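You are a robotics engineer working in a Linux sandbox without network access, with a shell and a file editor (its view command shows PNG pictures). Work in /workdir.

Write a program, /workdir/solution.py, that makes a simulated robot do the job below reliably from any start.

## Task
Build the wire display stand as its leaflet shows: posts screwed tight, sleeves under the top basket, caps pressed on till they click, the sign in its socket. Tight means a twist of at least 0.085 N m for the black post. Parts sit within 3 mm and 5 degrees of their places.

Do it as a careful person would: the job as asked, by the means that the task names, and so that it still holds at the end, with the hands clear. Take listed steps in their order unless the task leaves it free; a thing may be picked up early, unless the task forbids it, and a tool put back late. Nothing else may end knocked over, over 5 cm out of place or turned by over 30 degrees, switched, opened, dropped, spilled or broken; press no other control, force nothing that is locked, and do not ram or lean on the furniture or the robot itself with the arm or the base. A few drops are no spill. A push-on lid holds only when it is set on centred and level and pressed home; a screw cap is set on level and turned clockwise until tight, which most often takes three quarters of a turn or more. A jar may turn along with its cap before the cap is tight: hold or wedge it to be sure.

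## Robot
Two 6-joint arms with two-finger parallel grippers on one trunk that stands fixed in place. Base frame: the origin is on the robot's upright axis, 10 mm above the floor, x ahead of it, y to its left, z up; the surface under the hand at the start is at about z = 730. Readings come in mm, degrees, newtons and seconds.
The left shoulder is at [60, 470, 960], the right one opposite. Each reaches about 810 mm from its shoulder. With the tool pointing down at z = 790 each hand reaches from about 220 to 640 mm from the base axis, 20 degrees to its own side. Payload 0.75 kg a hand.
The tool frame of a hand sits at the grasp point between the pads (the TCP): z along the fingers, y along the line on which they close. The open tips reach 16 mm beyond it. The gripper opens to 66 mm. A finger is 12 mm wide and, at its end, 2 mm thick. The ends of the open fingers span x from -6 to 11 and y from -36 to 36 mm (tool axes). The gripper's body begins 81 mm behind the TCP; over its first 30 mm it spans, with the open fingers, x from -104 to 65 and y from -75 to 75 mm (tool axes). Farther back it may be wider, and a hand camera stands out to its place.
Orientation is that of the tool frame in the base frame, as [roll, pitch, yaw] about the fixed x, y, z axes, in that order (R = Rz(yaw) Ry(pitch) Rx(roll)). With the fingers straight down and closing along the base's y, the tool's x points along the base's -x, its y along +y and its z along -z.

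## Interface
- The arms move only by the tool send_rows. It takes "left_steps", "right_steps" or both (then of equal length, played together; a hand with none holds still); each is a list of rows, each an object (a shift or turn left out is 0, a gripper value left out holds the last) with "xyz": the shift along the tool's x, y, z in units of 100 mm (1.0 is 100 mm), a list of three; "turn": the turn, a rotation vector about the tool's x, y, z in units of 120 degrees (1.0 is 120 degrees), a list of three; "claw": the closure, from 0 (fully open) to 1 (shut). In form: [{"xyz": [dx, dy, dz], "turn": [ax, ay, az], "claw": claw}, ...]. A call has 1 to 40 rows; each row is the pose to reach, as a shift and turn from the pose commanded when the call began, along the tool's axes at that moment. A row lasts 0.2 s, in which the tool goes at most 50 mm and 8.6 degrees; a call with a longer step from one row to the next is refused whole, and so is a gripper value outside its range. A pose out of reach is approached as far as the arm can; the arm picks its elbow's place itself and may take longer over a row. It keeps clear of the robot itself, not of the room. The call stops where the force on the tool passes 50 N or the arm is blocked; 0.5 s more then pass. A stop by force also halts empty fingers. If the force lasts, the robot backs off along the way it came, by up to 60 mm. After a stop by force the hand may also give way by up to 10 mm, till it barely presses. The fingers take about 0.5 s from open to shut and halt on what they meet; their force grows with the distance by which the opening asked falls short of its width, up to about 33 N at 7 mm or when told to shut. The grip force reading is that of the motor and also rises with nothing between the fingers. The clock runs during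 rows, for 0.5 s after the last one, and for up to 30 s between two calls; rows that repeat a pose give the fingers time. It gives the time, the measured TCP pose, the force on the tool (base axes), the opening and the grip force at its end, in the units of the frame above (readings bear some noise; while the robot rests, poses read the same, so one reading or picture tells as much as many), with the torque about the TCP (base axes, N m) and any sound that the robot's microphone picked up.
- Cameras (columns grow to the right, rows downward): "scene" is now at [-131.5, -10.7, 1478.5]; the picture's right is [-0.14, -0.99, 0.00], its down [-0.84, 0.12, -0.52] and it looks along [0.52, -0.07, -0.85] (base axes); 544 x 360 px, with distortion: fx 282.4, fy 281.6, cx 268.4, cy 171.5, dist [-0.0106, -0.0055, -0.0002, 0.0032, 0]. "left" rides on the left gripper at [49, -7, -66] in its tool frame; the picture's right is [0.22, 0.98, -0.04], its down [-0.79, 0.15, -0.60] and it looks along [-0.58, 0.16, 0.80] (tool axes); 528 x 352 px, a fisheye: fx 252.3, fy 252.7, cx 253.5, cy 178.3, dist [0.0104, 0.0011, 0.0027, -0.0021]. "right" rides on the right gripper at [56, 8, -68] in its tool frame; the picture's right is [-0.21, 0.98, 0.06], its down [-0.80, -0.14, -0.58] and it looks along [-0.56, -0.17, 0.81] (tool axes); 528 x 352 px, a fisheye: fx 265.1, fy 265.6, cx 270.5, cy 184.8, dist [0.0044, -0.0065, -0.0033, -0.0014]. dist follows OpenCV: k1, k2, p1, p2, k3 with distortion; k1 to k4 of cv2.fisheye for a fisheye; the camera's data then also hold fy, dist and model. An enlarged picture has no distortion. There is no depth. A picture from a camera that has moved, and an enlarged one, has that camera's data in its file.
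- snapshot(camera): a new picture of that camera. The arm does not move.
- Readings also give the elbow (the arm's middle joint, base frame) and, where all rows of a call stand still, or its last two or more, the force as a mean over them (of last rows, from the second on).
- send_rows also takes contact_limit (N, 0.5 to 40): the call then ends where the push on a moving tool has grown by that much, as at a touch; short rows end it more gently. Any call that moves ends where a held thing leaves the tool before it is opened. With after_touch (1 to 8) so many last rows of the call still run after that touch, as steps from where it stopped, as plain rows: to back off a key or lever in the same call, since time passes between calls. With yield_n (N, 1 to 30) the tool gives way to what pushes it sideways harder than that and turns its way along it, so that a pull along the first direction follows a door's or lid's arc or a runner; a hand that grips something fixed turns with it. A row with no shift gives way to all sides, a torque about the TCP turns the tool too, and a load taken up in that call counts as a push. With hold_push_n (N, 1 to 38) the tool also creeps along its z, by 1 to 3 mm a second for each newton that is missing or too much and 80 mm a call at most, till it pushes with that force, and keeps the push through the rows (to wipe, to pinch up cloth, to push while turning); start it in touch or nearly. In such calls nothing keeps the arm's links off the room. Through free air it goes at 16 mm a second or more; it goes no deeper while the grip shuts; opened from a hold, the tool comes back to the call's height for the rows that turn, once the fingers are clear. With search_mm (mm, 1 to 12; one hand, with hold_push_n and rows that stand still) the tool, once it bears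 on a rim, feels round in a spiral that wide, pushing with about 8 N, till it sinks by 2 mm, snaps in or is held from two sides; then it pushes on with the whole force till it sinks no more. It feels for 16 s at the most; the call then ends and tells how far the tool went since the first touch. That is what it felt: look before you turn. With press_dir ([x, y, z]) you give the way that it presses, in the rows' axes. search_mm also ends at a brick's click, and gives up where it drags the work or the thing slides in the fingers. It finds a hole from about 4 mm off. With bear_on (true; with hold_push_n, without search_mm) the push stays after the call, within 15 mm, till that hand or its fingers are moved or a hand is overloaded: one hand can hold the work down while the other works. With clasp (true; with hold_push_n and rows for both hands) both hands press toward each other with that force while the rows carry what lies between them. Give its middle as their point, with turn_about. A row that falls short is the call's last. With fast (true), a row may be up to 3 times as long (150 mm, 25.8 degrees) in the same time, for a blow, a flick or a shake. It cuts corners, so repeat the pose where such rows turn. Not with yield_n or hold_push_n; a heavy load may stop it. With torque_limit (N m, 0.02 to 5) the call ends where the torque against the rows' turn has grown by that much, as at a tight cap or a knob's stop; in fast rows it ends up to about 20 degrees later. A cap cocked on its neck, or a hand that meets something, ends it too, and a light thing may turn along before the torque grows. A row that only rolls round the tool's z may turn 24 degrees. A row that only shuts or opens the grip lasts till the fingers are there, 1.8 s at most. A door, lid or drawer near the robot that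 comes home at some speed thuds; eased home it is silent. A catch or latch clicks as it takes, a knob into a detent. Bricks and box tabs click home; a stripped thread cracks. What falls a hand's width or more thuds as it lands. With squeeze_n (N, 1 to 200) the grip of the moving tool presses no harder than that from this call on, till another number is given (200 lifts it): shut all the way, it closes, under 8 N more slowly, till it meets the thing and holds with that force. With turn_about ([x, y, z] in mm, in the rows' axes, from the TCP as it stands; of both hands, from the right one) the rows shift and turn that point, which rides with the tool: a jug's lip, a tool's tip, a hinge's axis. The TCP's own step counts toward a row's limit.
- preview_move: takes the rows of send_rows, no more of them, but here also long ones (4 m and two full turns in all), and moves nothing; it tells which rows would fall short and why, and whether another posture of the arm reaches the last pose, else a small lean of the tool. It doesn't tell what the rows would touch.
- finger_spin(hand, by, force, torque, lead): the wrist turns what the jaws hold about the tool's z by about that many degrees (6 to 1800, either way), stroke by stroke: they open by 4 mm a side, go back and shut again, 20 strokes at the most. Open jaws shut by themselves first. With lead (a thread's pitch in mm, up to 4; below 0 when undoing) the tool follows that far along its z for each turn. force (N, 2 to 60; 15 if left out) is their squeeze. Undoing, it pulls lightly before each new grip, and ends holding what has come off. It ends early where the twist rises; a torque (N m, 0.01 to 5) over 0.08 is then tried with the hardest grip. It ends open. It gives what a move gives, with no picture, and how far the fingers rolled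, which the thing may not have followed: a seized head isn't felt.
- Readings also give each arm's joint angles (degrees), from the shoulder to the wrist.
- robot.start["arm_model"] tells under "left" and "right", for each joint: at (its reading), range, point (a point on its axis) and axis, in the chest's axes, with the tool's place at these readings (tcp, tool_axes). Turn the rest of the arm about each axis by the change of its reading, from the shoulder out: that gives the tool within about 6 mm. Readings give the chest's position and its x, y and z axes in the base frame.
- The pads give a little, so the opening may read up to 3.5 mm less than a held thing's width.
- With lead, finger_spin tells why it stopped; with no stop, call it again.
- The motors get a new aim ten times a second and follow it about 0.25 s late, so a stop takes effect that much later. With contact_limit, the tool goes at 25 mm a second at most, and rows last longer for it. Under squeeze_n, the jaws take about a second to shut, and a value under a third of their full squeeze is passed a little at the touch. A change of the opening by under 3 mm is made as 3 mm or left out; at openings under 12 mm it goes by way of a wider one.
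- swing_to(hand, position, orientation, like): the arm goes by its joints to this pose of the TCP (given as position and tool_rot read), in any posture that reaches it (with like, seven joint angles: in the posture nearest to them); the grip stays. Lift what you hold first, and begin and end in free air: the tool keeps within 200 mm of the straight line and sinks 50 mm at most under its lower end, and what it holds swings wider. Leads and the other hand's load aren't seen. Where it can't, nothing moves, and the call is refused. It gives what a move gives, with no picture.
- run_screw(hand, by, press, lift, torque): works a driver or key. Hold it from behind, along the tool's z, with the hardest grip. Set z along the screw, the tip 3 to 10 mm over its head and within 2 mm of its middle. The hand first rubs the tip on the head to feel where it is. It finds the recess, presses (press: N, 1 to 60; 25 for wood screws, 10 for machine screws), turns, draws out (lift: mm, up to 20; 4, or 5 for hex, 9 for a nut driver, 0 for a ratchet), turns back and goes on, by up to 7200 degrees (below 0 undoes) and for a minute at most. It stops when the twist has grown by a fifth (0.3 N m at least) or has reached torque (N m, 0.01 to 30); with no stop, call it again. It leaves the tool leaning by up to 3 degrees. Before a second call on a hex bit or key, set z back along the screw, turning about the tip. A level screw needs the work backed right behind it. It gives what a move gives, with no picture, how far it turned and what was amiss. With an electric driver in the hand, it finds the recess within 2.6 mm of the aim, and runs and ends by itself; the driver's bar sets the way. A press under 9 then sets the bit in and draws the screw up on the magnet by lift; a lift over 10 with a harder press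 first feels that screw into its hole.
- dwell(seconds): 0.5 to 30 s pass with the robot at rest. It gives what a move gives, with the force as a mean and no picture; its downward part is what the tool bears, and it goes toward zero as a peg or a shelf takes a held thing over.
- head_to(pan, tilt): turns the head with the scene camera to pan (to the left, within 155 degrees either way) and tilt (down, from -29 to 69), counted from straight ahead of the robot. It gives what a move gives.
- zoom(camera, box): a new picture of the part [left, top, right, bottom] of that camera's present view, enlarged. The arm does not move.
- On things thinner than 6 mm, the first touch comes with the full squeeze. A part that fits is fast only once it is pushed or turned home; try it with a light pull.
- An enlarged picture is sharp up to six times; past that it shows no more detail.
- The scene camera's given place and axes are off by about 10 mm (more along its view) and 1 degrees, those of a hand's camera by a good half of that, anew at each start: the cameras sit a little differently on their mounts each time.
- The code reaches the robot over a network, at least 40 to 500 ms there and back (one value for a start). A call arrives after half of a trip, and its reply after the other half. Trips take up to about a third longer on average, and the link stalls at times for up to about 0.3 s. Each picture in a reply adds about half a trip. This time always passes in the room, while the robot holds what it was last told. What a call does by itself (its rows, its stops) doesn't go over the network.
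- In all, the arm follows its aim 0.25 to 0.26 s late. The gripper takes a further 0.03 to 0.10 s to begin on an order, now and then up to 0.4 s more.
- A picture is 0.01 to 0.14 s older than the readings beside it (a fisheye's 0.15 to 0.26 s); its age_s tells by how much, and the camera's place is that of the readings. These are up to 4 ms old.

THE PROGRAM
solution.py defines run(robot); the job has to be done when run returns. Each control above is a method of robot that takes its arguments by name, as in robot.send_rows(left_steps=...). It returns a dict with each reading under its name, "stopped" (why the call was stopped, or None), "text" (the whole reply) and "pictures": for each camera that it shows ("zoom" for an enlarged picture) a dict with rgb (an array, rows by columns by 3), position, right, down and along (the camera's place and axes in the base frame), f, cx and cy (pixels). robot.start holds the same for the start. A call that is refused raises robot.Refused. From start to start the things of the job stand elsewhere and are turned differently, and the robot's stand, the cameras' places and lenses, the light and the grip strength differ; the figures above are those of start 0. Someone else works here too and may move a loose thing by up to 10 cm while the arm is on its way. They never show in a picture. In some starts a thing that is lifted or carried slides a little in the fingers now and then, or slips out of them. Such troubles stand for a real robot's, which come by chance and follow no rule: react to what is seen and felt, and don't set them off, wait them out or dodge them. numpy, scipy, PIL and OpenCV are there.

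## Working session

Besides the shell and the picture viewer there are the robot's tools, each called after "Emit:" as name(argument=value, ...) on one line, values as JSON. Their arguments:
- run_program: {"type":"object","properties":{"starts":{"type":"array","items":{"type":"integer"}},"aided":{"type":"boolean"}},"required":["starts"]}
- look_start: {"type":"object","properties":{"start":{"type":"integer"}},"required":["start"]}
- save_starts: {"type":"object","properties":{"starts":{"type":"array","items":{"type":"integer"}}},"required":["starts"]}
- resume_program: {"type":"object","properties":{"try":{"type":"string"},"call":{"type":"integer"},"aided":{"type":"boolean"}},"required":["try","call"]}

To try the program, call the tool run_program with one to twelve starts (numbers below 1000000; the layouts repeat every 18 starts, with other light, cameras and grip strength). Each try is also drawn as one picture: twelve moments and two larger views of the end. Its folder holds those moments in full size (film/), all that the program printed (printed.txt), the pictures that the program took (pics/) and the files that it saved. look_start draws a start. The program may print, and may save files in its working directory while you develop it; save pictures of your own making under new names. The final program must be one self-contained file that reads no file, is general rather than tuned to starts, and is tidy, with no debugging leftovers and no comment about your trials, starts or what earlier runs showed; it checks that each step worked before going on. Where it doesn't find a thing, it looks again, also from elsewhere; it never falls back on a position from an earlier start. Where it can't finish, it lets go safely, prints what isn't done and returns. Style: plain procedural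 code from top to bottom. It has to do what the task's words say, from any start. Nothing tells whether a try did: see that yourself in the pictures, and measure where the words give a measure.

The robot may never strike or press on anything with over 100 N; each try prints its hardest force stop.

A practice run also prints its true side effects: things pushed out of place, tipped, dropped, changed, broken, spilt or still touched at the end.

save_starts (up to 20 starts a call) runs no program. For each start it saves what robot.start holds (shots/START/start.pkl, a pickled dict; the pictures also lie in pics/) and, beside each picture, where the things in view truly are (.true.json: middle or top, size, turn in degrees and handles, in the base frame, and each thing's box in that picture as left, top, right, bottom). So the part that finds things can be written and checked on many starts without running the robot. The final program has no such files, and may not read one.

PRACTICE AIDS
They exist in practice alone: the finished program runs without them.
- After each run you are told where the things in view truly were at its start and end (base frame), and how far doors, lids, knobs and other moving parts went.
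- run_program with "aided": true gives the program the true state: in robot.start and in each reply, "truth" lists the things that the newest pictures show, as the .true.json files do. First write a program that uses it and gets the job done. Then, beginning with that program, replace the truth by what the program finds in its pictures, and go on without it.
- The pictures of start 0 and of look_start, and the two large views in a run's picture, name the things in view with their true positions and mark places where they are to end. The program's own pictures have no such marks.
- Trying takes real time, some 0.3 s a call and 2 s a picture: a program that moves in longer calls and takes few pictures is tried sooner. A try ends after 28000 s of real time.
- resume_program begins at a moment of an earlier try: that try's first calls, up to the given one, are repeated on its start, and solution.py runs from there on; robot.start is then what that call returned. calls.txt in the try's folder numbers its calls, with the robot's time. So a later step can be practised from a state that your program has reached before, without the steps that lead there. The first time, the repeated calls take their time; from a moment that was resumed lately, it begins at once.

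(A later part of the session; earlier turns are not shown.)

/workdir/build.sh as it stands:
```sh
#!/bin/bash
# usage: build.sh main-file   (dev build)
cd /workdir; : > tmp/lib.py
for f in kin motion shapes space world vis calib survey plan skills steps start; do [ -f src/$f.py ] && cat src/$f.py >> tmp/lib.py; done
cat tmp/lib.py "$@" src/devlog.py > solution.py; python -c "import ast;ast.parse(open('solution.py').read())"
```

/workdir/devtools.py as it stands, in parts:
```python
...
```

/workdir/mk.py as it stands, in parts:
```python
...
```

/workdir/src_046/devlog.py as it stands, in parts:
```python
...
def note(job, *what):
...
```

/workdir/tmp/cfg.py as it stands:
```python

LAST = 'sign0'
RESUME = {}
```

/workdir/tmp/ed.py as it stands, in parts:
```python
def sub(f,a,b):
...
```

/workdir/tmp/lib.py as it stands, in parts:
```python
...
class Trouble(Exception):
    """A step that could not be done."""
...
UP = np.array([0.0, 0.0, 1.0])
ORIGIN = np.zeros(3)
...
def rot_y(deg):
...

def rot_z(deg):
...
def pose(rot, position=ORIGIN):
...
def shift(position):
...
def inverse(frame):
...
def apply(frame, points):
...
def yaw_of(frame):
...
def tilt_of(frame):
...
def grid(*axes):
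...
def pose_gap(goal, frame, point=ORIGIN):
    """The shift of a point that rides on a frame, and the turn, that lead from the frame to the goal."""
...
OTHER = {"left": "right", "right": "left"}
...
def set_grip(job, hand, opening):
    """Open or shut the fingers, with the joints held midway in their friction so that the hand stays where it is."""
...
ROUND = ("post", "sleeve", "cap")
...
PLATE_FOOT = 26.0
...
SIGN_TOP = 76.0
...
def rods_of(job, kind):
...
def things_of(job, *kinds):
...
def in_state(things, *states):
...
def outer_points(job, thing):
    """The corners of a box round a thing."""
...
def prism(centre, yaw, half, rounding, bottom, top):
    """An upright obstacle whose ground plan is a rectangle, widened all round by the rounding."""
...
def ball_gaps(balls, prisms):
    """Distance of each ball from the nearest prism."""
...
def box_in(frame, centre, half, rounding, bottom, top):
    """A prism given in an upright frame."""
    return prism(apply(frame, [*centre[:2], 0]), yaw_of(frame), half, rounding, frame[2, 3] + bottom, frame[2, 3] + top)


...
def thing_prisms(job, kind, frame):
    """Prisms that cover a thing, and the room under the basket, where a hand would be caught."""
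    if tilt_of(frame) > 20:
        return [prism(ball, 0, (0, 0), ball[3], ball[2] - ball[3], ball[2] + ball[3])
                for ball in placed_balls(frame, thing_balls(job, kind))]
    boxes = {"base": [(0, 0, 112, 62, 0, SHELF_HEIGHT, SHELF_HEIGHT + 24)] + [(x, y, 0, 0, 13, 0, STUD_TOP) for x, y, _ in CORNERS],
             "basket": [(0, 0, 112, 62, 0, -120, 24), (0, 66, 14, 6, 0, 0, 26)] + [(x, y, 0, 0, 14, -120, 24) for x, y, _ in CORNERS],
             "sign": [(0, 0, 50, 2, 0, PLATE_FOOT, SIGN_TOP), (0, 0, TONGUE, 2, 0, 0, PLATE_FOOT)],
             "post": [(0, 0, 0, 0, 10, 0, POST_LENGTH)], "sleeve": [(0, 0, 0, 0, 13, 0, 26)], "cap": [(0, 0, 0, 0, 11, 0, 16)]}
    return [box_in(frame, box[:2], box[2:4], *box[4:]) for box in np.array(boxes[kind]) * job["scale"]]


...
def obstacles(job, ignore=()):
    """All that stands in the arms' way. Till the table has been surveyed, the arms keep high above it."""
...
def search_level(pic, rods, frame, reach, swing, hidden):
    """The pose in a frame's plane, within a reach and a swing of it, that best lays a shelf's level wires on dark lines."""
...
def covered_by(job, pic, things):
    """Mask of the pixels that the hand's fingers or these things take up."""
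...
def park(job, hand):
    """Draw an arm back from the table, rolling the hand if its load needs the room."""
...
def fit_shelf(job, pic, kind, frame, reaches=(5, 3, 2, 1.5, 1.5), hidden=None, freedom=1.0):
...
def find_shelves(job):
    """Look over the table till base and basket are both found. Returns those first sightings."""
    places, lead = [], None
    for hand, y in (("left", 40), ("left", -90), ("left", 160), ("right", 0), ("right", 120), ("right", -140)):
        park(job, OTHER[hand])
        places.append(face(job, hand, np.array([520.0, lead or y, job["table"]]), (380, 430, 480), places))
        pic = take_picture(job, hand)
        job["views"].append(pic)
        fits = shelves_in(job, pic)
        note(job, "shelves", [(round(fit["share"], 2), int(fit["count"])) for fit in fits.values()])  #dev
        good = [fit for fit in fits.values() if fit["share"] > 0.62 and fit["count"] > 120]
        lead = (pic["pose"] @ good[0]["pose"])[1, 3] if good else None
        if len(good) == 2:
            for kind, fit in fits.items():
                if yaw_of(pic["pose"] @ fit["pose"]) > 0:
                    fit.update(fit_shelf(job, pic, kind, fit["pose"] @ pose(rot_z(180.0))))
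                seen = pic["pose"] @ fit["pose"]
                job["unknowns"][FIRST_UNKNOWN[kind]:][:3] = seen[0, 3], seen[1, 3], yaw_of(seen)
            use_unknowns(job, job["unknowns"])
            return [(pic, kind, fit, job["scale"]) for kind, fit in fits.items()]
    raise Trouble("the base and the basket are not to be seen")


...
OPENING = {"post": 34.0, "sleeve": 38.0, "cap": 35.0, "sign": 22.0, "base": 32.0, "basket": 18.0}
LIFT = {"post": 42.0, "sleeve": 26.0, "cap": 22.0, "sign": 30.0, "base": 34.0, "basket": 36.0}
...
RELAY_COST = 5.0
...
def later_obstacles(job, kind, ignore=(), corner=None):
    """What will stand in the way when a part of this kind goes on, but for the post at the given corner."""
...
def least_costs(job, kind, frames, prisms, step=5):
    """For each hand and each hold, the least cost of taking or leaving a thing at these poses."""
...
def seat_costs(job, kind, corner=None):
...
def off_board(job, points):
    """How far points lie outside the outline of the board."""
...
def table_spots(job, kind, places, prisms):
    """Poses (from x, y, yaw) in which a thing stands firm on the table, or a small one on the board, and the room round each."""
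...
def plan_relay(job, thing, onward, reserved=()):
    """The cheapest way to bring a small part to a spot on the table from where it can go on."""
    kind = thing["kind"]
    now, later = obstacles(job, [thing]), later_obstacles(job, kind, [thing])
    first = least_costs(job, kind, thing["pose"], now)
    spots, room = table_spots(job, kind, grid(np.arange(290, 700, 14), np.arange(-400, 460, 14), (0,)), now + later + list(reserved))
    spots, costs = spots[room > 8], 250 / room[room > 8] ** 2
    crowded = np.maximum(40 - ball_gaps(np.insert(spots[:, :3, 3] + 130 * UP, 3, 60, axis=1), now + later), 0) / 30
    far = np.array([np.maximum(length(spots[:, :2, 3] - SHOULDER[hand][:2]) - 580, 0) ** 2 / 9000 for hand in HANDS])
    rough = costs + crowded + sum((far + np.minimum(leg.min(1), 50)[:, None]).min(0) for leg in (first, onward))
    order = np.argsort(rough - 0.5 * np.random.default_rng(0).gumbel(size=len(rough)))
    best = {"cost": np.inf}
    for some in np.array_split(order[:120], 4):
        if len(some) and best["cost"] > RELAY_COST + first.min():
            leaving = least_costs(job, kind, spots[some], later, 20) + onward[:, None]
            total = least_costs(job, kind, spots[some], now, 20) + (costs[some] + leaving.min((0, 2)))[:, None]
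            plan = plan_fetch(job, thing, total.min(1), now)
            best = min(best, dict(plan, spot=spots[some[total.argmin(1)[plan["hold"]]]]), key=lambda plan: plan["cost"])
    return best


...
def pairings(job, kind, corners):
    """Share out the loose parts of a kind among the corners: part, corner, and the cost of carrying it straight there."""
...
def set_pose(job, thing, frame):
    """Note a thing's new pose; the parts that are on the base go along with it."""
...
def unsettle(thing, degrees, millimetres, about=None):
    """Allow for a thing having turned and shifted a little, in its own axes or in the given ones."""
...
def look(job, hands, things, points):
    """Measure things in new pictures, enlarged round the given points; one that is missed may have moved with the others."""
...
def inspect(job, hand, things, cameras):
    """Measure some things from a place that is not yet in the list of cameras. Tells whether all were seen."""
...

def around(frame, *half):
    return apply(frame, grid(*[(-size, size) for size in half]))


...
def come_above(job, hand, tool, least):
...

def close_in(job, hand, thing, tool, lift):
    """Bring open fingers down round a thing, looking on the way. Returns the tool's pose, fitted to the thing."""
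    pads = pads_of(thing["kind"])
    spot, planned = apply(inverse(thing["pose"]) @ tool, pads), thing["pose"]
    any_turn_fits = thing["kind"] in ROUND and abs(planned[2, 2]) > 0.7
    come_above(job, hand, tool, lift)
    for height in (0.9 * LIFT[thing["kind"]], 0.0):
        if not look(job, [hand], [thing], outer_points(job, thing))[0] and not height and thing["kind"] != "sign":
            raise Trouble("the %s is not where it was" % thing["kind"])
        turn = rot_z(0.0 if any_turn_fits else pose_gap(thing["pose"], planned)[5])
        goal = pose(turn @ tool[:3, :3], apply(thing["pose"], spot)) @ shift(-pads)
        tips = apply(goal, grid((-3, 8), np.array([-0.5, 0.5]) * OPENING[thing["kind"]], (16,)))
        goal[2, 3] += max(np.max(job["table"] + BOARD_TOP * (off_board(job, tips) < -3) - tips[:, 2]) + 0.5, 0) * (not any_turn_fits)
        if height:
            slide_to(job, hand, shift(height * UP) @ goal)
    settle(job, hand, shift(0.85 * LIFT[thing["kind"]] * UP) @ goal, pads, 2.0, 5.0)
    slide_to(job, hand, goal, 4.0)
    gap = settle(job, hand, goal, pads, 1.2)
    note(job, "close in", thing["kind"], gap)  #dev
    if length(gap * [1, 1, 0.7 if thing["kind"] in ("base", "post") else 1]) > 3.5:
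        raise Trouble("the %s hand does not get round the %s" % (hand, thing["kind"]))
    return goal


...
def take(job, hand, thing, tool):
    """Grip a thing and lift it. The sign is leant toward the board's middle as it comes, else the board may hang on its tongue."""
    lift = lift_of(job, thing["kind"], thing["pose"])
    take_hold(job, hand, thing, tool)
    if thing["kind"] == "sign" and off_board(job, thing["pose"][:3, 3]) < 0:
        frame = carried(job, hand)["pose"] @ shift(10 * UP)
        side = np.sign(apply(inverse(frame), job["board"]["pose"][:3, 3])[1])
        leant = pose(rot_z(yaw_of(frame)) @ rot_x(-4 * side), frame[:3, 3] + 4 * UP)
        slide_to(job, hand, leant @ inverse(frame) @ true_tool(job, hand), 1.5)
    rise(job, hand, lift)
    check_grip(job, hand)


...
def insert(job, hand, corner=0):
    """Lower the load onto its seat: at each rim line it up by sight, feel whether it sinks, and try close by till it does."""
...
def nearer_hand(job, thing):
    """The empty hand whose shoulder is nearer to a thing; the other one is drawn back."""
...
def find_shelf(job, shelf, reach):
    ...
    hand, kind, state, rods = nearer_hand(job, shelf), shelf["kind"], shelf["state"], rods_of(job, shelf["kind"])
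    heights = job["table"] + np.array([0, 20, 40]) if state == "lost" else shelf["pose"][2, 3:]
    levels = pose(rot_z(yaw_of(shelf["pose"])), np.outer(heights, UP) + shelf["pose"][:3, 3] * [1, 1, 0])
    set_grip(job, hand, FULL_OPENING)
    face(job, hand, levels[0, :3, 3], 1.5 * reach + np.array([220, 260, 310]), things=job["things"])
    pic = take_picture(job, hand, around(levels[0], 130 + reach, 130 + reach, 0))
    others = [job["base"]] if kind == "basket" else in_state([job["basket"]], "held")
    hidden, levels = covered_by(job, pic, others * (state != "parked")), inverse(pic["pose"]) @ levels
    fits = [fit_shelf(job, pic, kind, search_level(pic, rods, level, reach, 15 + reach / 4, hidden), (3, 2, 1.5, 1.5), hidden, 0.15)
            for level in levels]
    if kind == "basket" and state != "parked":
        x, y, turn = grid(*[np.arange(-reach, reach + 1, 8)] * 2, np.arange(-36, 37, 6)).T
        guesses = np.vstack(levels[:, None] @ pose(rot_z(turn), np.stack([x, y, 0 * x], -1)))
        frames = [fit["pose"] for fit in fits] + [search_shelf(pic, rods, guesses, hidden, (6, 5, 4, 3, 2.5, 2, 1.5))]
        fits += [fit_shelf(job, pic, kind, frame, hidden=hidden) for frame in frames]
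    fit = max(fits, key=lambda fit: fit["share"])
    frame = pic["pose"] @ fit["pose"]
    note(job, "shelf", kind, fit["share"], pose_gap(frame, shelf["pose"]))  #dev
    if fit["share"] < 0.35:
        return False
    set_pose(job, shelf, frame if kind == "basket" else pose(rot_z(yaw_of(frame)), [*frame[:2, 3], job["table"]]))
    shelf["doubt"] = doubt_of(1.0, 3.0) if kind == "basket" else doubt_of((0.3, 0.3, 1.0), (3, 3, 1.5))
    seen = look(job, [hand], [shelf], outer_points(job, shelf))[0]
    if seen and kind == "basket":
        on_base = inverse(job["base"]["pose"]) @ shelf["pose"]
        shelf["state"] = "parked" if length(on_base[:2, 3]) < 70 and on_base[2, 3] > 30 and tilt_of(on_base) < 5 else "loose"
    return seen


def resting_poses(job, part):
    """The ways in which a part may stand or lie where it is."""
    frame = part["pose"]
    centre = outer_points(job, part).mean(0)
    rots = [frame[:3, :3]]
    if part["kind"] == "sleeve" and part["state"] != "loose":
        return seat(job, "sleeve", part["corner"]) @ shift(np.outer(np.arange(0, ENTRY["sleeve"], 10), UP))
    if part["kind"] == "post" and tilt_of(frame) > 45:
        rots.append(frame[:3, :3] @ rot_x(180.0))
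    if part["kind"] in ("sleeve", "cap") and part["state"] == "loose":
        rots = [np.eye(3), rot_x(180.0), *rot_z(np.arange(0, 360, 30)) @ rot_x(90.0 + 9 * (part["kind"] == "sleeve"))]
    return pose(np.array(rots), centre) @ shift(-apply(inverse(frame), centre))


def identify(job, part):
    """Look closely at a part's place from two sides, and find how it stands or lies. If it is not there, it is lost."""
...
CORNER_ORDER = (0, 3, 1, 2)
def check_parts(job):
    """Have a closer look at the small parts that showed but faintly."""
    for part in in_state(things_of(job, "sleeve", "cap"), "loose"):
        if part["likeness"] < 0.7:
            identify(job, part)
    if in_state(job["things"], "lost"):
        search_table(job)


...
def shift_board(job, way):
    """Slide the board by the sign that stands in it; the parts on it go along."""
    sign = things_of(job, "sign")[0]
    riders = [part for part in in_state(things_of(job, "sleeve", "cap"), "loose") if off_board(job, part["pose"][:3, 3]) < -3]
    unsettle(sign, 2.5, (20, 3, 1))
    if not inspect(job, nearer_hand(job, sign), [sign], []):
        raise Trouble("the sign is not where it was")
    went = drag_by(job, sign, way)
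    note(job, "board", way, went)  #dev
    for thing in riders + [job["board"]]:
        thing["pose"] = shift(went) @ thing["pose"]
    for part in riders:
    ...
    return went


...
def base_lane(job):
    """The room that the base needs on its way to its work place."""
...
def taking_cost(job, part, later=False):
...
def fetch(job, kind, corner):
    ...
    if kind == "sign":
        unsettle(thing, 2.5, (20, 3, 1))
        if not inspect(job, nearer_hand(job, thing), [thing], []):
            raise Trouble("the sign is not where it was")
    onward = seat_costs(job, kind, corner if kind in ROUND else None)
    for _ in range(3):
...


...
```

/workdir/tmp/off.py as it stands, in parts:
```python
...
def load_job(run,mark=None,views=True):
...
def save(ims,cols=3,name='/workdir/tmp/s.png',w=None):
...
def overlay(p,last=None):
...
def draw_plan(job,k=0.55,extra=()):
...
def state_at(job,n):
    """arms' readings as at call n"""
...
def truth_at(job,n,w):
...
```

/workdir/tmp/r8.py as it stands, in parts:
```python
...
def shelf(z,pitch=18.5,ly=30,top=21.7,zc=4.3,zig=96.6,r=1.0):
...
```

```bash
cd /workdir && ./build.sh >/dev/null; cd tmp && cat > u1.py <<'E'
from off import *
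job=load_job('047_start158','park',False)
sign=things_of(job,'sign')[0]; board=job['board']
print('sign',sign['pose'][:3,3],yaw_of(sign['pose']),'board',board['pose'][:3,3],board['boxes'][0][1])
print('work',job['work'][:3,3],yaw_of(job['work']),'base',job['base']['pose'][:3,3],yaw_of(job['base']['pose']))
for p in things_of(job,'sleeve','cap'): print(p['kind'],p['pose'][:3,3],'%.0f'%off_board(job,p['pose'][:3,3]),'%.1f %.1f'%(taking_cost(job,p),taking_cost(job,p,True)))
cap=max(things_of(job,'cap'),key=lambda p:p['pose'][0,3])
home=sign['pose']
for name,ign in (('sign',[sign]),('base',things_of(job,'base','basket')),('parts',things_of(job,'sleeve','cap')),('sign+base',things_of(job,'base','basket','sign')),('sign+parts',things_of(job,'sleeve','cap','sign')),('all',job['things'])):
    print(name,least_costs(job,'cap',cap['pose'],obstacles(job,[cap]+ign)).min(1))
for w in ((-42,0),(-63,0),(-84,0),(-126,0),(0,42),(0,-42),(0,84),(0,-84),(-42,42),(-42,-42)):
    sign['pose']=shift([*w,0])@home
    print(w,'%.1f %.1f'%(taking_cost(job,cap),taking_cost(job,cap,True)))
sign['pose']=home
save([draw_plan(job,0.8,[('base',job['work'],(0,160,0))])],1)
E
python u1.py
```

```text
sign [ 580.6  -134.2   748.62] -84.0 board [ 501.3 -145.1  744.5] [ 56.88 111.61]
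work [414.   38.  744.5] -95.0 base [615.3   73.77 744.06] -91.84055649572693
sleeve [342.06 -91.65 746.57] 38 0.0 3.6
sleeve [ 685.37 -177.48  746.57] 66 1.5 1.5
sleeve [ 535.48 -246.76  746.38] 49 0.4 0.4
sleeve [ 610.76 -205.99  743.8 ] 19 1.3 1.3
cap [ 405.86 -170.16  746.56] -14 0.0 0.1
cap [ 353.79 -239.35  746.41] 48 0.3 0.3
cap [ 677.01 -108.6   746.17] 67 inf inf
cap [ 619.77 -249.54  745.9 ] 63 1.5 1.5
sign [ inf 3.37]
base [inf inf]
parts [inf inf]
sign+base [ inf 3.37]
sign+parts [inf 3.3]
all [inf 3.3]
(-42, 0) 6.1 6.1
(-63, 0) 5.2 5.2
(-84, 0) 3.8 3.8
(-126, 0) 3.4 3.4
(0, 42) inf inf
(0, -42) inf inf
(0, 84) inf inf
(0, -84) 3.9 3.9
(-42, 42) 3.8 3.8
(-42, -42) 6.1 6.1
```

View /workdir/tmp/s.png

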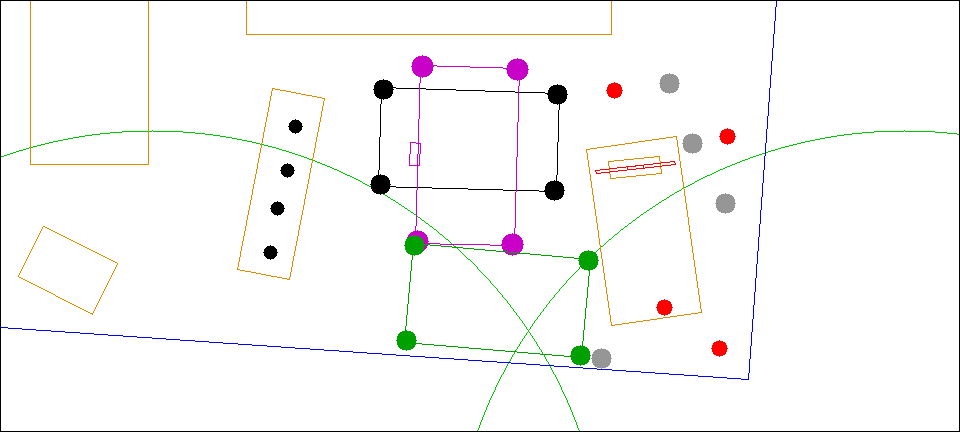

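```bash
cd /workdir/tmp && cat > u2.py <<'E'
from off import *
job=load_job('047_start158','park',False)
sign=things_of(job,'sign')[0]; board=job['board']
cap=max(things_of(job,'cap'),key=lambda p:p['pose'][0,3])
print([ (t['centre'],t.get('turn')) for t in truth_at(job,208,'price sign')])
job['board home']=board['pose']; home=sign['pose']; bh=board['pose']
for w in (-30,-36,-42,-46,-50,-55,-63):
  for dy in (-4,0,4):
    way=np.array([w,w/10+dy,0]); sign['pose']=shift(way)@home; board['pose']=shift(way)@bh
    f=least_costs(job,'cap',cap['pose'],obstacles(job,[cap]))
    print(w,dy,np.arange(-60,61,4)[np.isfinite(f[1])],f[1][np.isfinite(f[1])])
way=np.array([-42,-4.4,0]); sign['pose']=shift(way)@home; board['pose']=shift(way)@bh
lane = [box_in(frame, (0, 0), board["boxes"][0][1], 0, 0, 12) for frame in (board["pose"], job["board home"])]
for part,corner,c in pairings(job,'cap',CORNER_ORDER):
    if part is cap:
        p=plan_relay(job,cap,seat_costs(job,'cap',corner),lane+base_lane(job)); print(corner,c,p['cost'],p.get('spot',np.eye(4))[:3,3])
E
python u2.py
```

```text
[([544.0, -144.0, 785.0], None)]
-30 -4 [40 44 48] [2.45 2.97 4.64]
-30 0 [40 44 48] [2.47 2.97 4.7 ]
-30 4 [40 44 48] [2.49 2.97 4.76]
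-36 -4 [40 44 48] [2.38 2.78 4.56]
-36 0 [40 44 48] [2.38 2.78 4.56]
-36 4 [40 44 48] [2.38 2.78 4.56]
-42 -4 [40 44 48] [2.38 2.75 4.19]
-42 0 [40 44 48] [2.38 2.75 4.23]
-42 4 [40 44 48] [2.38 2.75 4.29]
-46 -4 [40 44 48] [2.38 2.75 4.19]
-46 0 [40 44 48] [2.38 2.75 4.19]
-46 4 [40 44 48] [2.38 2.75 4.19]
-50 -4 [40 44 48] [2.38 2.75 4.19]
-50 0 [40 44 48] [2.38 2.75 4.19]
-50 4 [-40  40  44  48] [6.2  2.38 2.75 4.19]
-55 -4 [-40  40  44  48] [6.2  2.38 2.75 4.19]
-55 0 [-40  40  44  48] [6.2  2.38 2.75 4.19]
-55 4 [-40  40  44  48] [6.2  2.38 2.75 4.19]
-63 -4 [-40  40  44  48] [6.2  2.38 2.75 4.19]
-63 0 [-40  40  44  48] [6.2  2.38 2.75 4.19]
-63 4 [-40  40  44  48] [6.2  2.38 2.75 4.19]
1 inf inf [0. 0. 0.]
```

```bash
cd /workdir/tmp && cat > u3.py <<'E'
from off import *
job=load_job('047_start158','park',False)
sign=things_of(job,'sign')[0]; board=job['board']
print([(f[:3,3],h,t) for f,h,t in board['boxes']])
cap=thing=max(things_of(job,'cap'),key=lambda p:p['pose'][0,3])
job['board home']=board['pose']; home=sign['pose']; bh=board['pose']
way=np.array([-42,-4.4,0]); sign['pose']=shift(way)@home; board['pose']=shift(way)@bh
lane = [box_in(frame, (0, 0), board["boxes"][0][1], 0, 0, 12) for frame in (board["pose"], job["board home"])]
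reserved=lane+base_lane(job); kind='cap'; onward=seat_costs(job,'cap',1)
print('onward',onward)
now, later = obstacles(job, [thing]), later_obstacles(job, kind, [thing])
first = least_costs(job, kind, thing["pose"], now)
spots, room = table_spots(job, kind, grid(np.arange(290, 700, 14), np.arange(-400, 460, 14), (0,)), now + later + list(reserved))
spots=spots[room>8]; print(len(spots))
spots=spots[spots[:,1,3]<0]
a=least_costs(job, kind, spots, now, 20)+first[:,None]
l=least_costs(job, kind, spots, later, 20)+onward[:,None]
a=a.min((0,2)); l=l.min((0,2))
print(len(spots),np.isfinite(a).sum(),np.isfinite(l).sum(),np.isfinite(a+l).sum())
ok=np.isfinite(a+l)
print(np.c_[spots[ok,:2,3],a[ok],l[ok]][np.argsort((a+l)[ok])][:10])
save([draw_plan(job,0.8,[('base',job['work'],(0,160,0))]+[('cap',s,(0,0,255) if np.isfinite(x) and np.isfinite(y) else (0,255,255) if np.isfinite(x) else (255,255,0)) for s,x,y in zip(spots,a,l)])],1)
E
python u3.py
```

```text
[(array([0., 0., 0.]), array([ 56.88, 111.61]), 4.0), (array([ -0.42, -80.04,   4.12]), (32, 11), 17)]
onward [[13.11 11.68 10.35  9.12  7.97  6.91  5.94  5.04  4.23  3.5   2.84  2.26  1.77  1.36  1.01  0.54  0.32  0.23  0.21  0.26  0.35  0.47  0.63  0.83  1.09  1.51  2.37  3.35  4.05  4.87  5.82]
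 [  inf   inf   inf   inf   inf   inf   inf   inf   inf   inf   inf   inf   inf   inf   inf   inf   inf   inf   inf   inf   inf   inf   inf   inf   inf   inf   inf   inf  3.76  3.86  6.16]]
348
93 50 0 0
[]
```

View /workdir/tmp/s.png

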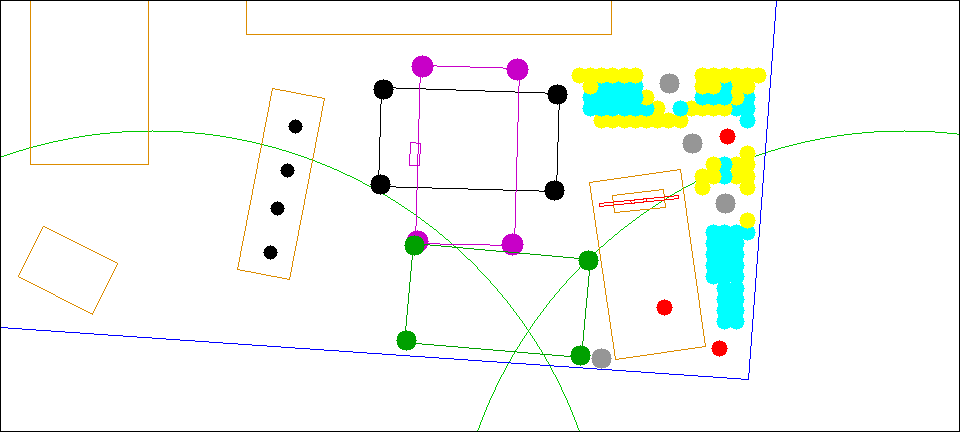

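```bash
cd /workdir && cp -r src src_047 && cd tmp && cat > e48.py <<'E'
from ed import *
sub('plan','''    """The cheapest way to bring a small part to a spot on the table from where it can go on."""
    kind = thing["kind"]
''','''    """The cheapest way to bring a small part to a spot on the table from where it can go on, at worst by way of another."""
    kind, onward = thing["kind"], np.minimum(onward, 3 * RELAY_COST)
''')
sub('world','''    """A prism given in an upright frame."""
    return prism(apply(frame, [*centre[:2], 0]), yaw_of(frame), half, rounding, frame[2, 3] + bottom, frame[2, 3] + top)''',
'''    """A prism given in a frame that stands about upright."""
    middle = apply(frame, [*centre[:2], (bottom + top) / 2])
    return prism(middle, yaw_of(frame), half, rounding, frame[2, 3] + bottom, frame[2, 3] + top)''')
sub('world','(0, 0, 50, 2, 0, PLATE_FOOT, SIGN_TOP)','(0, 0, 50, 2 + 0.4 * tilt_of(frame), 0, PLATE_FOOT, SIGN_TOP)')
sub('skills','''def around(frame, *half):''','''def locate(job, hand, part):
    """Measure a loose part from two sides; the sign may have slid along its slot."""
    cameras = []
    unsettle(part, 2.5, (20 if part["kind"] == "sign" else 3, 3, 1))
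    if not sum(inspect(job, hand, [part], cameras) for _ in range(2)):
        raise Trouble("the %s is not where it was" % part["kind"])


def around(frame, *half):''')
sub('skills','''def close_in(job, hand, thing, tool, lift):''','''def is_screened(job, hand, thing, tool):
    """Whether the sign hides a thing from the camera of a hand that is about to come down on it."""
    camera = apply(shift(LIFT[thing["kind"]] * UP) @ tool @ job[hand]["mount"], ORIGIN)
    sight = np.insert(np.linspace(camera, outer_points(job, thing).mean(0), 20), 3, np.linspace(2, 10, 20), axis=1)
    return thing["kind"] in ROUND and ball_gaps(sight, thing_prisms(job, "sign", things_of(job, "sign")[0]["pose"])).min() < 0


def close_in(job, hand, thing, tool, lift):''')
sub('skills','''    come_above(job, hand, tool, lift)
    for height in (0.9 * LIFT[thing["kind"]], 0.0):
        if not look(job, [hand], [thing], outer_points(job, thing))[0] and not height and thing["kind"] != "sign":''',
'''    in_sight = thing["kind"] != "sign" and not is_screened(job, hand, thing, tool)
    come_above(job, hand, tool, lift)
    for height in (0.9 * LIFT[thing["kind"]], 0.0):
        if not look(job, [hand], [thing], outer_points(job, thing))[0] and not height and in_sight:''')
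sub('skills','''    park(job, OTHER[hand])
    set_grip(job, hand, OPENING[thing["kind"]])
    unsettle(thing, (2.5''','''    park(job, OTHER[hand])
    if is_screened(job, hand, thing, tool):
        locate(job, hand, thing)
        tool = shift(pose_gap(thing["pose"], thing["home"])[:3]) @ tool
        note(job, "screened", pose_gap(thing["pose"], thing["home"]))  #dev
    set_grip(job, hand, OPENING[thing["kind"]])
    unsettle(thing, (2.5''')
sub('skills','''    if thing["kind"] == "sign" and off_board(job, thing["pose"][:3, 3]) < 0:''','''    if thing["kind"] == "sign" and off_board(job, thing["pose"][:3, 3]) < 0 and tilt_of(thing["pose"]) < 15:''')
sub('steps','''    unsettle(sign, 2.5, (20, 3, 1))
    if not inspect(job, nearer_hand(job, sign), [sign], []):
        raise Trouble("the sign is not where it was")
''','''    locate(job, nearer_hand(job, sign), sign)
''')
sub('steps','''        unsettle(thing, 2.5, (20, 3, 1))
        if not inspect(job, nearer_hand(job, thing), [thing], []):
            raise Trouble("the sign is not where it was")
''','''        locate(job, nearer_hand(job, thing), thing)
''')
sub('steps','''    if part["kind"] == "post" and tilt_of(frame) > 45:''','''    if part["kind"] == "sign" and part["state"] == "loose":
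        slide, tip = np.vstack([grid(np.arange(-30, 31, 10), (0,)), grid((-20, 0, 20), (-38, -19, 19, 38))]).T
        return frame @ pose(rot_y(tip), np.outer(slide, [1, 0, 0]) + PLATE_FOOT * UP) @ shift(-PLATE_FOOT * UP)
    if part["kind"] == "post" and tilt_of(frame) > 45:''')
sub('steps','''    """Have a closer look at the small parts that showed but faintly."""
    for part in in_state(things_of(job, "sleeve", "cap"), "loose"):
        if part["likeness"] < 0.7:''','''    """Have a closer look at the sign, which the hands pass closely, and at the small parts that showed but faintly."""
    for part in in_state(things_of(job, "sign", "sleeve", "cap"), "loose"):
        if part["kind"] == "sign" or part["likeness"] < 0.7:''')
E
python e48.py; cd ..; ./build.sh; grep -n -v '  fit' runs/047_start156/notes.txt | cut -c1-200 | grep -n 'shelf\|TROUBLE' | tail -22; sed -n '/^def search_level/,/^def /p' src/vis.py; grep -v '  fit' runs/047_start160/notes.txt | cut -c1-200 | tail -22
```

```text
28:45:302 shelf base 0.70 [-0.93  2.61  2.01  0.17  0.12  1.9 ]
29:47:307 shelf basket 0.64 [ 0.87 -0.07 -0.93  0.45 -0.52 -0.07]
35:56:324 shelf base 0.71 [ 3.    0.06  0.1   0.17 -0.08  1.24]
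36:58:329 shelf basket 0.59 [-1.04 -2.23  0.16 -0.05  0.15  0.17]
42:67:354 shelf base 0.68 [-0.08  0.51  0.09  0.26 -0.14 -0.13]
43:69:359 shelf basket 0.66 [ 1.1  -0.1   0.19  0.03 -0.06  0.06]
133:303:893 TROUBLE fit_part > fetch > take > take_hold > close_in <run_path>.Trouble: the sleeve is not where it was
134:304:901 shelf base 0.73 [-0.29  0.66 -0.33  0.3  -0.41  0.34]
135:306:906 shelf basket 0.64 [-0.96 -2.49 -0.07 -0.14  0.24 -0.06]
138:314:925 TROUBLE fit_part > fetch > take > take_hold > close_in <run_path>.Trouble: the sleeve is not where it was
139:315:933 shelf base 0.74 [ 0.21 -0.49  0.15  0.18 -0.15  0.09]
140:317:938 shelf basket 0.62 [-0.32  0.61 -0.61  0.01  0.09  0.01]
143:325:962 TROUBLE fit_part > fetch > take > take_hold > close_in <run_path>.Trouble: the sleeve is not where it was
144:326:972 shelf base 0.70 [-0.36  0.04  0.23  0.37 -0.08  0.1 ]
145:328:977 shelf basket 0.69 [-0.67 -1.25  0.43 -0.06  0.07  0.06]
148:336:996 TROUBLE fit_part > fetch > take > take_hold > close_in <run_path>.Trouble: the sleeve is not where it was
149:337:1005 shelf base 0.64 [ 0.59  0.41 -0.08  0.3  -0.02  0.22]
150:339:1010 shelf basket 0.62 [-1.9  -1.81  1.36  0.26  0.41  0.18]
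153:347:1031 TROUBLE fit_part > fetch > take > take_hold > close_in <run_path>.Trouble: the sleeve is not where it was
154:348:1041 shelf base 0.49 [16.59 29.03  0.37  0.38 -0.1   0.03]
155:350:1042 TROUBLE recover <run_path>.Trouble: the base is nowhere to be seen
def search_level(pic, rods, frame, reach, swing, hidden):
    """The pose in a frame's plane, within a reach and a swing of it, that best lays a shelf's level wires on dark lines."""
    level, size, turns = rods[rods[:, 2] == rods[:, 5]], 135 + reach, np.arange(-swing, swing + 0.1, 0.75)
    cells = grid(*[np.arange(-size, size + 1)] * 2).reshape(2 * size + 1, -1, 2)
    image = np.where(hidden, np.nan, tints(pic).max(-1))
    scores = np.zeros((len(turns), 2 * reach + 1, 2 * reach + 1), np.float32)
    for height in np.unique(level[:, 2]):
        plan = sample(image, project(pic, apply(frame, np.insert(cells, 2, height, axis=-1))), np.nan)
        for score, turn in zip(scores, turns):
            turned = cv2.warpAffine(plan, cv2.getRotationMatrix2D((size, size), -turn, 1.0), plan.shape)
            for axis in (0, 1):
                wires = level[(level[:, 2] == height) & (level[:, axis] != level[:, 3 + axis])]
                if len(wires):
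                    dark = sum(np.tanh(np.nan_to_num(np.roll(turned, side, 1 - axis) - turned) / 0.2) for side in (3, -3))
                    sums = np.cumsum(dark, axis)
                    for sign, ends in ((-1, wires[:, :2]), (1, wires[:, 3:5])):
                        for i, j in np.round(ends).astype(int) + size - reach:
                            score += sign * sums[i:i + 2 * reach + 1, j:j + 2 * reach + 1]
    turn, x, y = np.unravel_index(scores.argmax(), scores.shape)
    return frame @ pose(rot_z(turns[turn])) @ shift([x - reach, y - reach, 0])


def covered_by(job, pic, things):
2031 fixture moved (array([28.5, 31.5]), 70) [  9.   13.5   0.    0.    0.  135. ]
2031 found sign [0.33, 0.24, 0.21, 0.17, 0.13] [0. 0. 0. 0. 0.]
2051 refused it found no way there; nothing moved
2053 refused it found no way there; nothing moved
2069 refused it found no way there; nothing moved
2074 refused it found no way there; nothing moved
2101 found sign [0.28, 0.18, 0.13, 0.11, 0.11] [0.13 0.   0.   0.   0.  ]
2101 found sign [0.28, 0.18, 0.13, 0.11, 0.11] [0.13 0.   0.   0.   0.  ]
2157 found sign [0.25, 0.25, 0.15] [0. 0. 0.]
2157 found sign [0.25, 0.25, 0.15] [0. 0. 0.]
2157 TROUBLE recover > search_table <run_path>.Trouble: the sign is nowhere to be seen
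2163 shelf base 0.66 [-0.04  0.8   0.15  0.02 -0.09  0.06]
2218 found sign [0.17, 0.16, 0.15, 0.15, 0.12] [0.11 0.08 0.08 0.   0.  ]
2218 found sign [0.17, 0.16, 0.15, 0.15, 0.12] [0.11 0.08 0.08 0.   0.  ]
2283 found sign [0.3, 0.19, 0.1] [0.08 0.   0.  ]
2283 fixture moved (array([ 70.5, 208.5]), 120) [  31.05   -0.59    0.     -0.     -0.   -169.44]
2283 found sign [0.3, 0.19, 0.1] [0.08 0.   0.  ]
2287 refused it found no way there; nothing moved
2289 refused it found no way there; nothing moved
2291 refused it found no way there; nothing moved
2293 refused it found no way there; nothing moved
2293 TROUBLE recover > search_table > look_over > face > travel > swing > swing > swing > swing <run_path>.Trouble: the right arm cannot swing: it found no way there; nothing moved
```

```bash
cd /workdir/tmp && grep -v '  fit' ../runs/047_start160/notes.txt | grep 'identify sign\|TROUBLE\|MARK cap2' | cut -c1-200; cat > u4.py <<'E'
from off import *
job=load_job('047_start156',None,False); state_at(job,1041)
pic=job['pic'](1041); shelf=job['base']; rods=rods_of(job,'base')
print(truth_at(job,1041,'stand base')[0]['centre'], shelf['pose'][:3,3])
hidden=covered_by(job,pic,[]); level=inverse(pic['pose'])@pose(rot_z(yaw_of(shelf['pose'])),shelf['pose'][:3,3])
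for reach in (120,48,12):
    t=time.time(); f=fit_shelf(job,pic,'base',search_level(pic,rods,level,reach,15+reach/4,hidden),(3,2,1.5,1.5),hidden,0.15)
    print(reach,f['share'],pose_gap(pic['pose']@f['pose'],shelf['pose']),time.time()-t)
save([overlay(pic,1)],1)
E
python u4.py
```

```text
828 TROUBLE fit_part > fetch > take > take_hold > close_in <run_path>.Trouble: the sleeve is not where it was
1389 MARK cap2
1395 TROUBLE fit_part > fetch <run_path>.Trouble: the sign is not where it was
1411 identify sign [0.02] [ 527.56 -314.06  750.83] 0.93
1587 TROUBLE recover > search_table <run_path>.Trouble: the sign is nowhere to be seen
1775 identify sign [0.06] [580.62 313.49 749.52] 0.77
1775 TROUBLE recover > search_table <run_path>.Trouble: the sign is nowhere to be seen
1966 identify sign [0.17] [ 535.43 -336.19  750.32] 13.54
1966 TROUBLE recover > search_table <run_path>.Trouble: the sign is nowhere to be seen
2157 TROUBLE recover > search_table <run_path>.Trouble: the sign is nowhere to be seen
2293 TROUBLE recover > search_table > look_over > face > travel > swing > swing > swing > swing <run_path>.Trouble: the right arm cannot swing: it found no way there; nothing moved
[393.0, 100.0, 762.0] [397.82  93.57 729.48]
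120 0.4922394 [17.13 30.17  0.28  0.35 -0.2   0.29] 2.45847749710083
48 0.4922394 [17.13 30.17  0.28  0.35 -0.2   0.29] 0.8454322814941406
12 0.71071607 [-0.15  0.47 -0.2   0.3  -0.41  0.3 ] 0.3550729751586914
```

View /workdir/tmp/s.png

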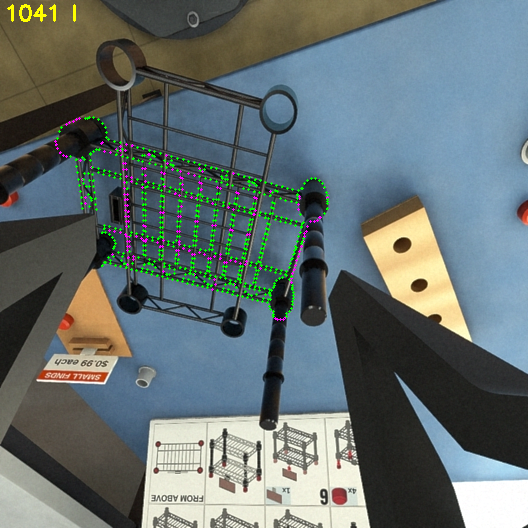

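```bash
cd /workdir/tmp && cat > e48b.py <<'E'
from ed import *
sub('steps','''    fits = [fit_shelf(job, pic, kind, search_level(pic, rods, level, reach, 15 + reach / 4, hidden), (3, 2, 1.5, 1.5), hidden, 0.15)
            for level in levels]''','''    fits = [fit_shelf(job, pic, kind, search_level(pic, rods, level, some, 15 + some / 4, hidden), (3, 2, 1.5, 1.5), hidden, 0.15)
            for level in levels for some in (12, reach)]''')
sub('steps','''    frame = pic["pose"] @ fit["pose"]
    note(job, "shelf"''','''    frame, former = pic["pose"] @ fit["pose"], shelf["pose"]
    note(job, "shelf"''')
sub('steps','''    if seen and kind == "basket":
        on_base''','''    if not seen:
        set_pose(job, shelf, former)
    elif kind == "basket":
        on_base''')
E
python e48b.py; cd ..; ./build.sh; cd tmp; cat > u5.py <<'E'
from off import *
def test(run,mark,n,moves):
    job=load_job(run,mark,False); state_at(job,n)
    ks=sorted(k for k in job['ex']['pics'] if k<=n)[-2:]
    sign=things_of(job,'sign')[0]; home=sign['pose']
    print(run,ks,{k:v for k,v in truth_at(job,n,'price sign')[0].items() if k in('centre','turn_deg','tilt')})
    lib.nearer_hand=lambda j,t:'right'; lib.set_grip=lambda *a:0; lib.face=lambda *a,**k:ORIGIN
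    for m in moves:
        pics=[job['pic'](k) for k in ks]; it=iter(pics); lib.take_picture=lambda *a:next(it)
        sign.update(pose=m(home),state='loose'); t=time.time()
        identify(job,sign); print('  ->',sign['state'],sign['pose'][:3,3],'%.1f %.1f'%(tilt_of(sign['pose']),yaw_of(sign['pose'])),'%.1fs'%(time.time()-t))
    return [overlay(p,1) for p in pics]
_n=lib.note; lib.note=lambda job,*a: _n(job,*a) if a[0]!='  fit' else None
ims=test('047_start160','cap2',1411,[lambda h:h, lambda h:h@shift([20,0,0]), lambda h:h@shift([-20,0,0])])
ims+=test('047_start158','park',232,[lambda h:shift([-42,-4,0])@h@shift([s,3,0]) for s in (0,)]+[lambda h:shift([-42,-4,0])@h@shift([24,-3,0])])
save(ims,4,w=380)
E
python u5.py
```

```text
047_start160 [1408, 1411] {'centre': [530.0, -331.0, 779.0], 'tilt': 37}
identify sign [0.02 0.02 0.02 0.02 0.02 0.02 0.02 0.02 0.02 0.12 0.5  0.02 0.02 0.43 0.73 0.02 0.02 0.64 0.78] [ 531.83 -310.84  752.77] 36.42
  -> loose [ 532.22 -309.98  752.97] 36.5 -94.9 3.8s
identify sign [0.02 0.02 0.02 0.02 0.02 0.02 0.02 0.02 0.02 0.47 0.74 0.02 0.02 0.75 0.78 0.02 0.02 0.33 0.5 ] [ 531.83 -310.84  752.76] 36.42
  -> loose [ 532.22 -309.98  752.97] 36.5 -94.9 3.7s
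identify sign [0.02 0.02 0.02 0.02 0.02 0.02 0.02 0.02 0.02 0.02 0.02 0.02 0.02 0.21 0.5  0.02 0.02 0.32 0.72] [ 531.82 -310.83  752.77] 36.43
  -> loose [ 532.22 -309.98  752.97] 36.5 -94.9 3.8s
047_start158 [229, 232] {'centre': [544.0, -144.0, 785.0], 'tilt': 5}
identify sign [0.68 0.9  0.87 0.9  0.87 0.67 0.63 0.13 0.24 0.61 0.09 0.14 0.3  0.68 0.08 0.16 0.37 0.32 0.17] [ 538.39 -137.28  747.32] 4.71
  -> loose [ 538.33 -137.42  747.27] 4.7 -82.1 3.5s
identify sign [0.87 0.89 0.67 0.56 0.49 0.45 0.47 0.19 0.36 0.38 0.02 0.23 0.33 0.28 0.12 0.12 0.29 0.26 0.02] [ 538.39 -137.28  747.32] 4.71
  -> loose [ 538.33 -137.42  747.28] 4.7 -82.1 3.5s
```

View /workdir/tmp/s.png

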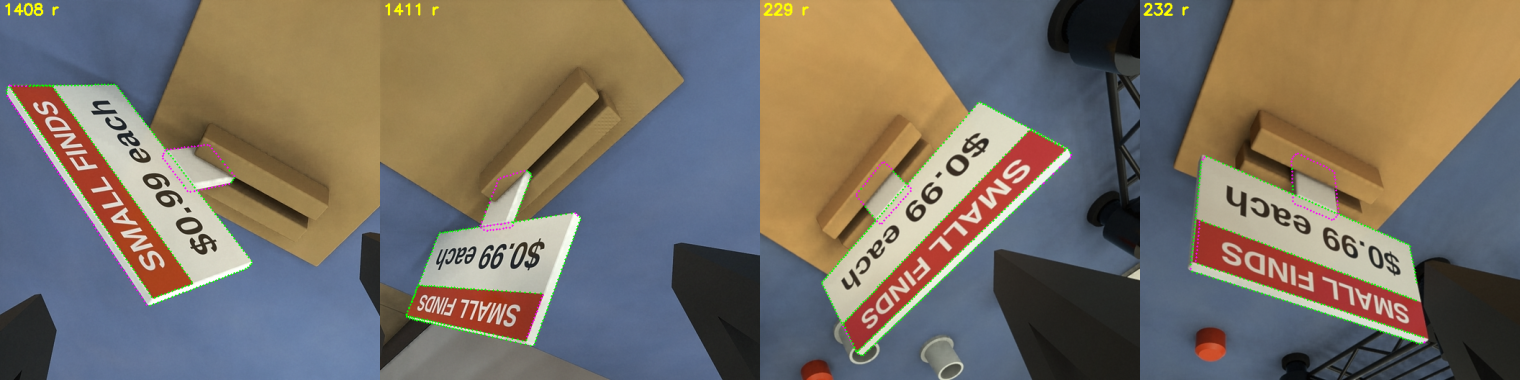

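```bash
cd /workdir && python mk.py sign0 && cd tmp && python names.py ../solution.py | grep -v 'unused local'
```

```text
undefined experiment in run
unused top: ['_', 'fit_part', 'leaflet']
dups ['run', 'take_picture']
```

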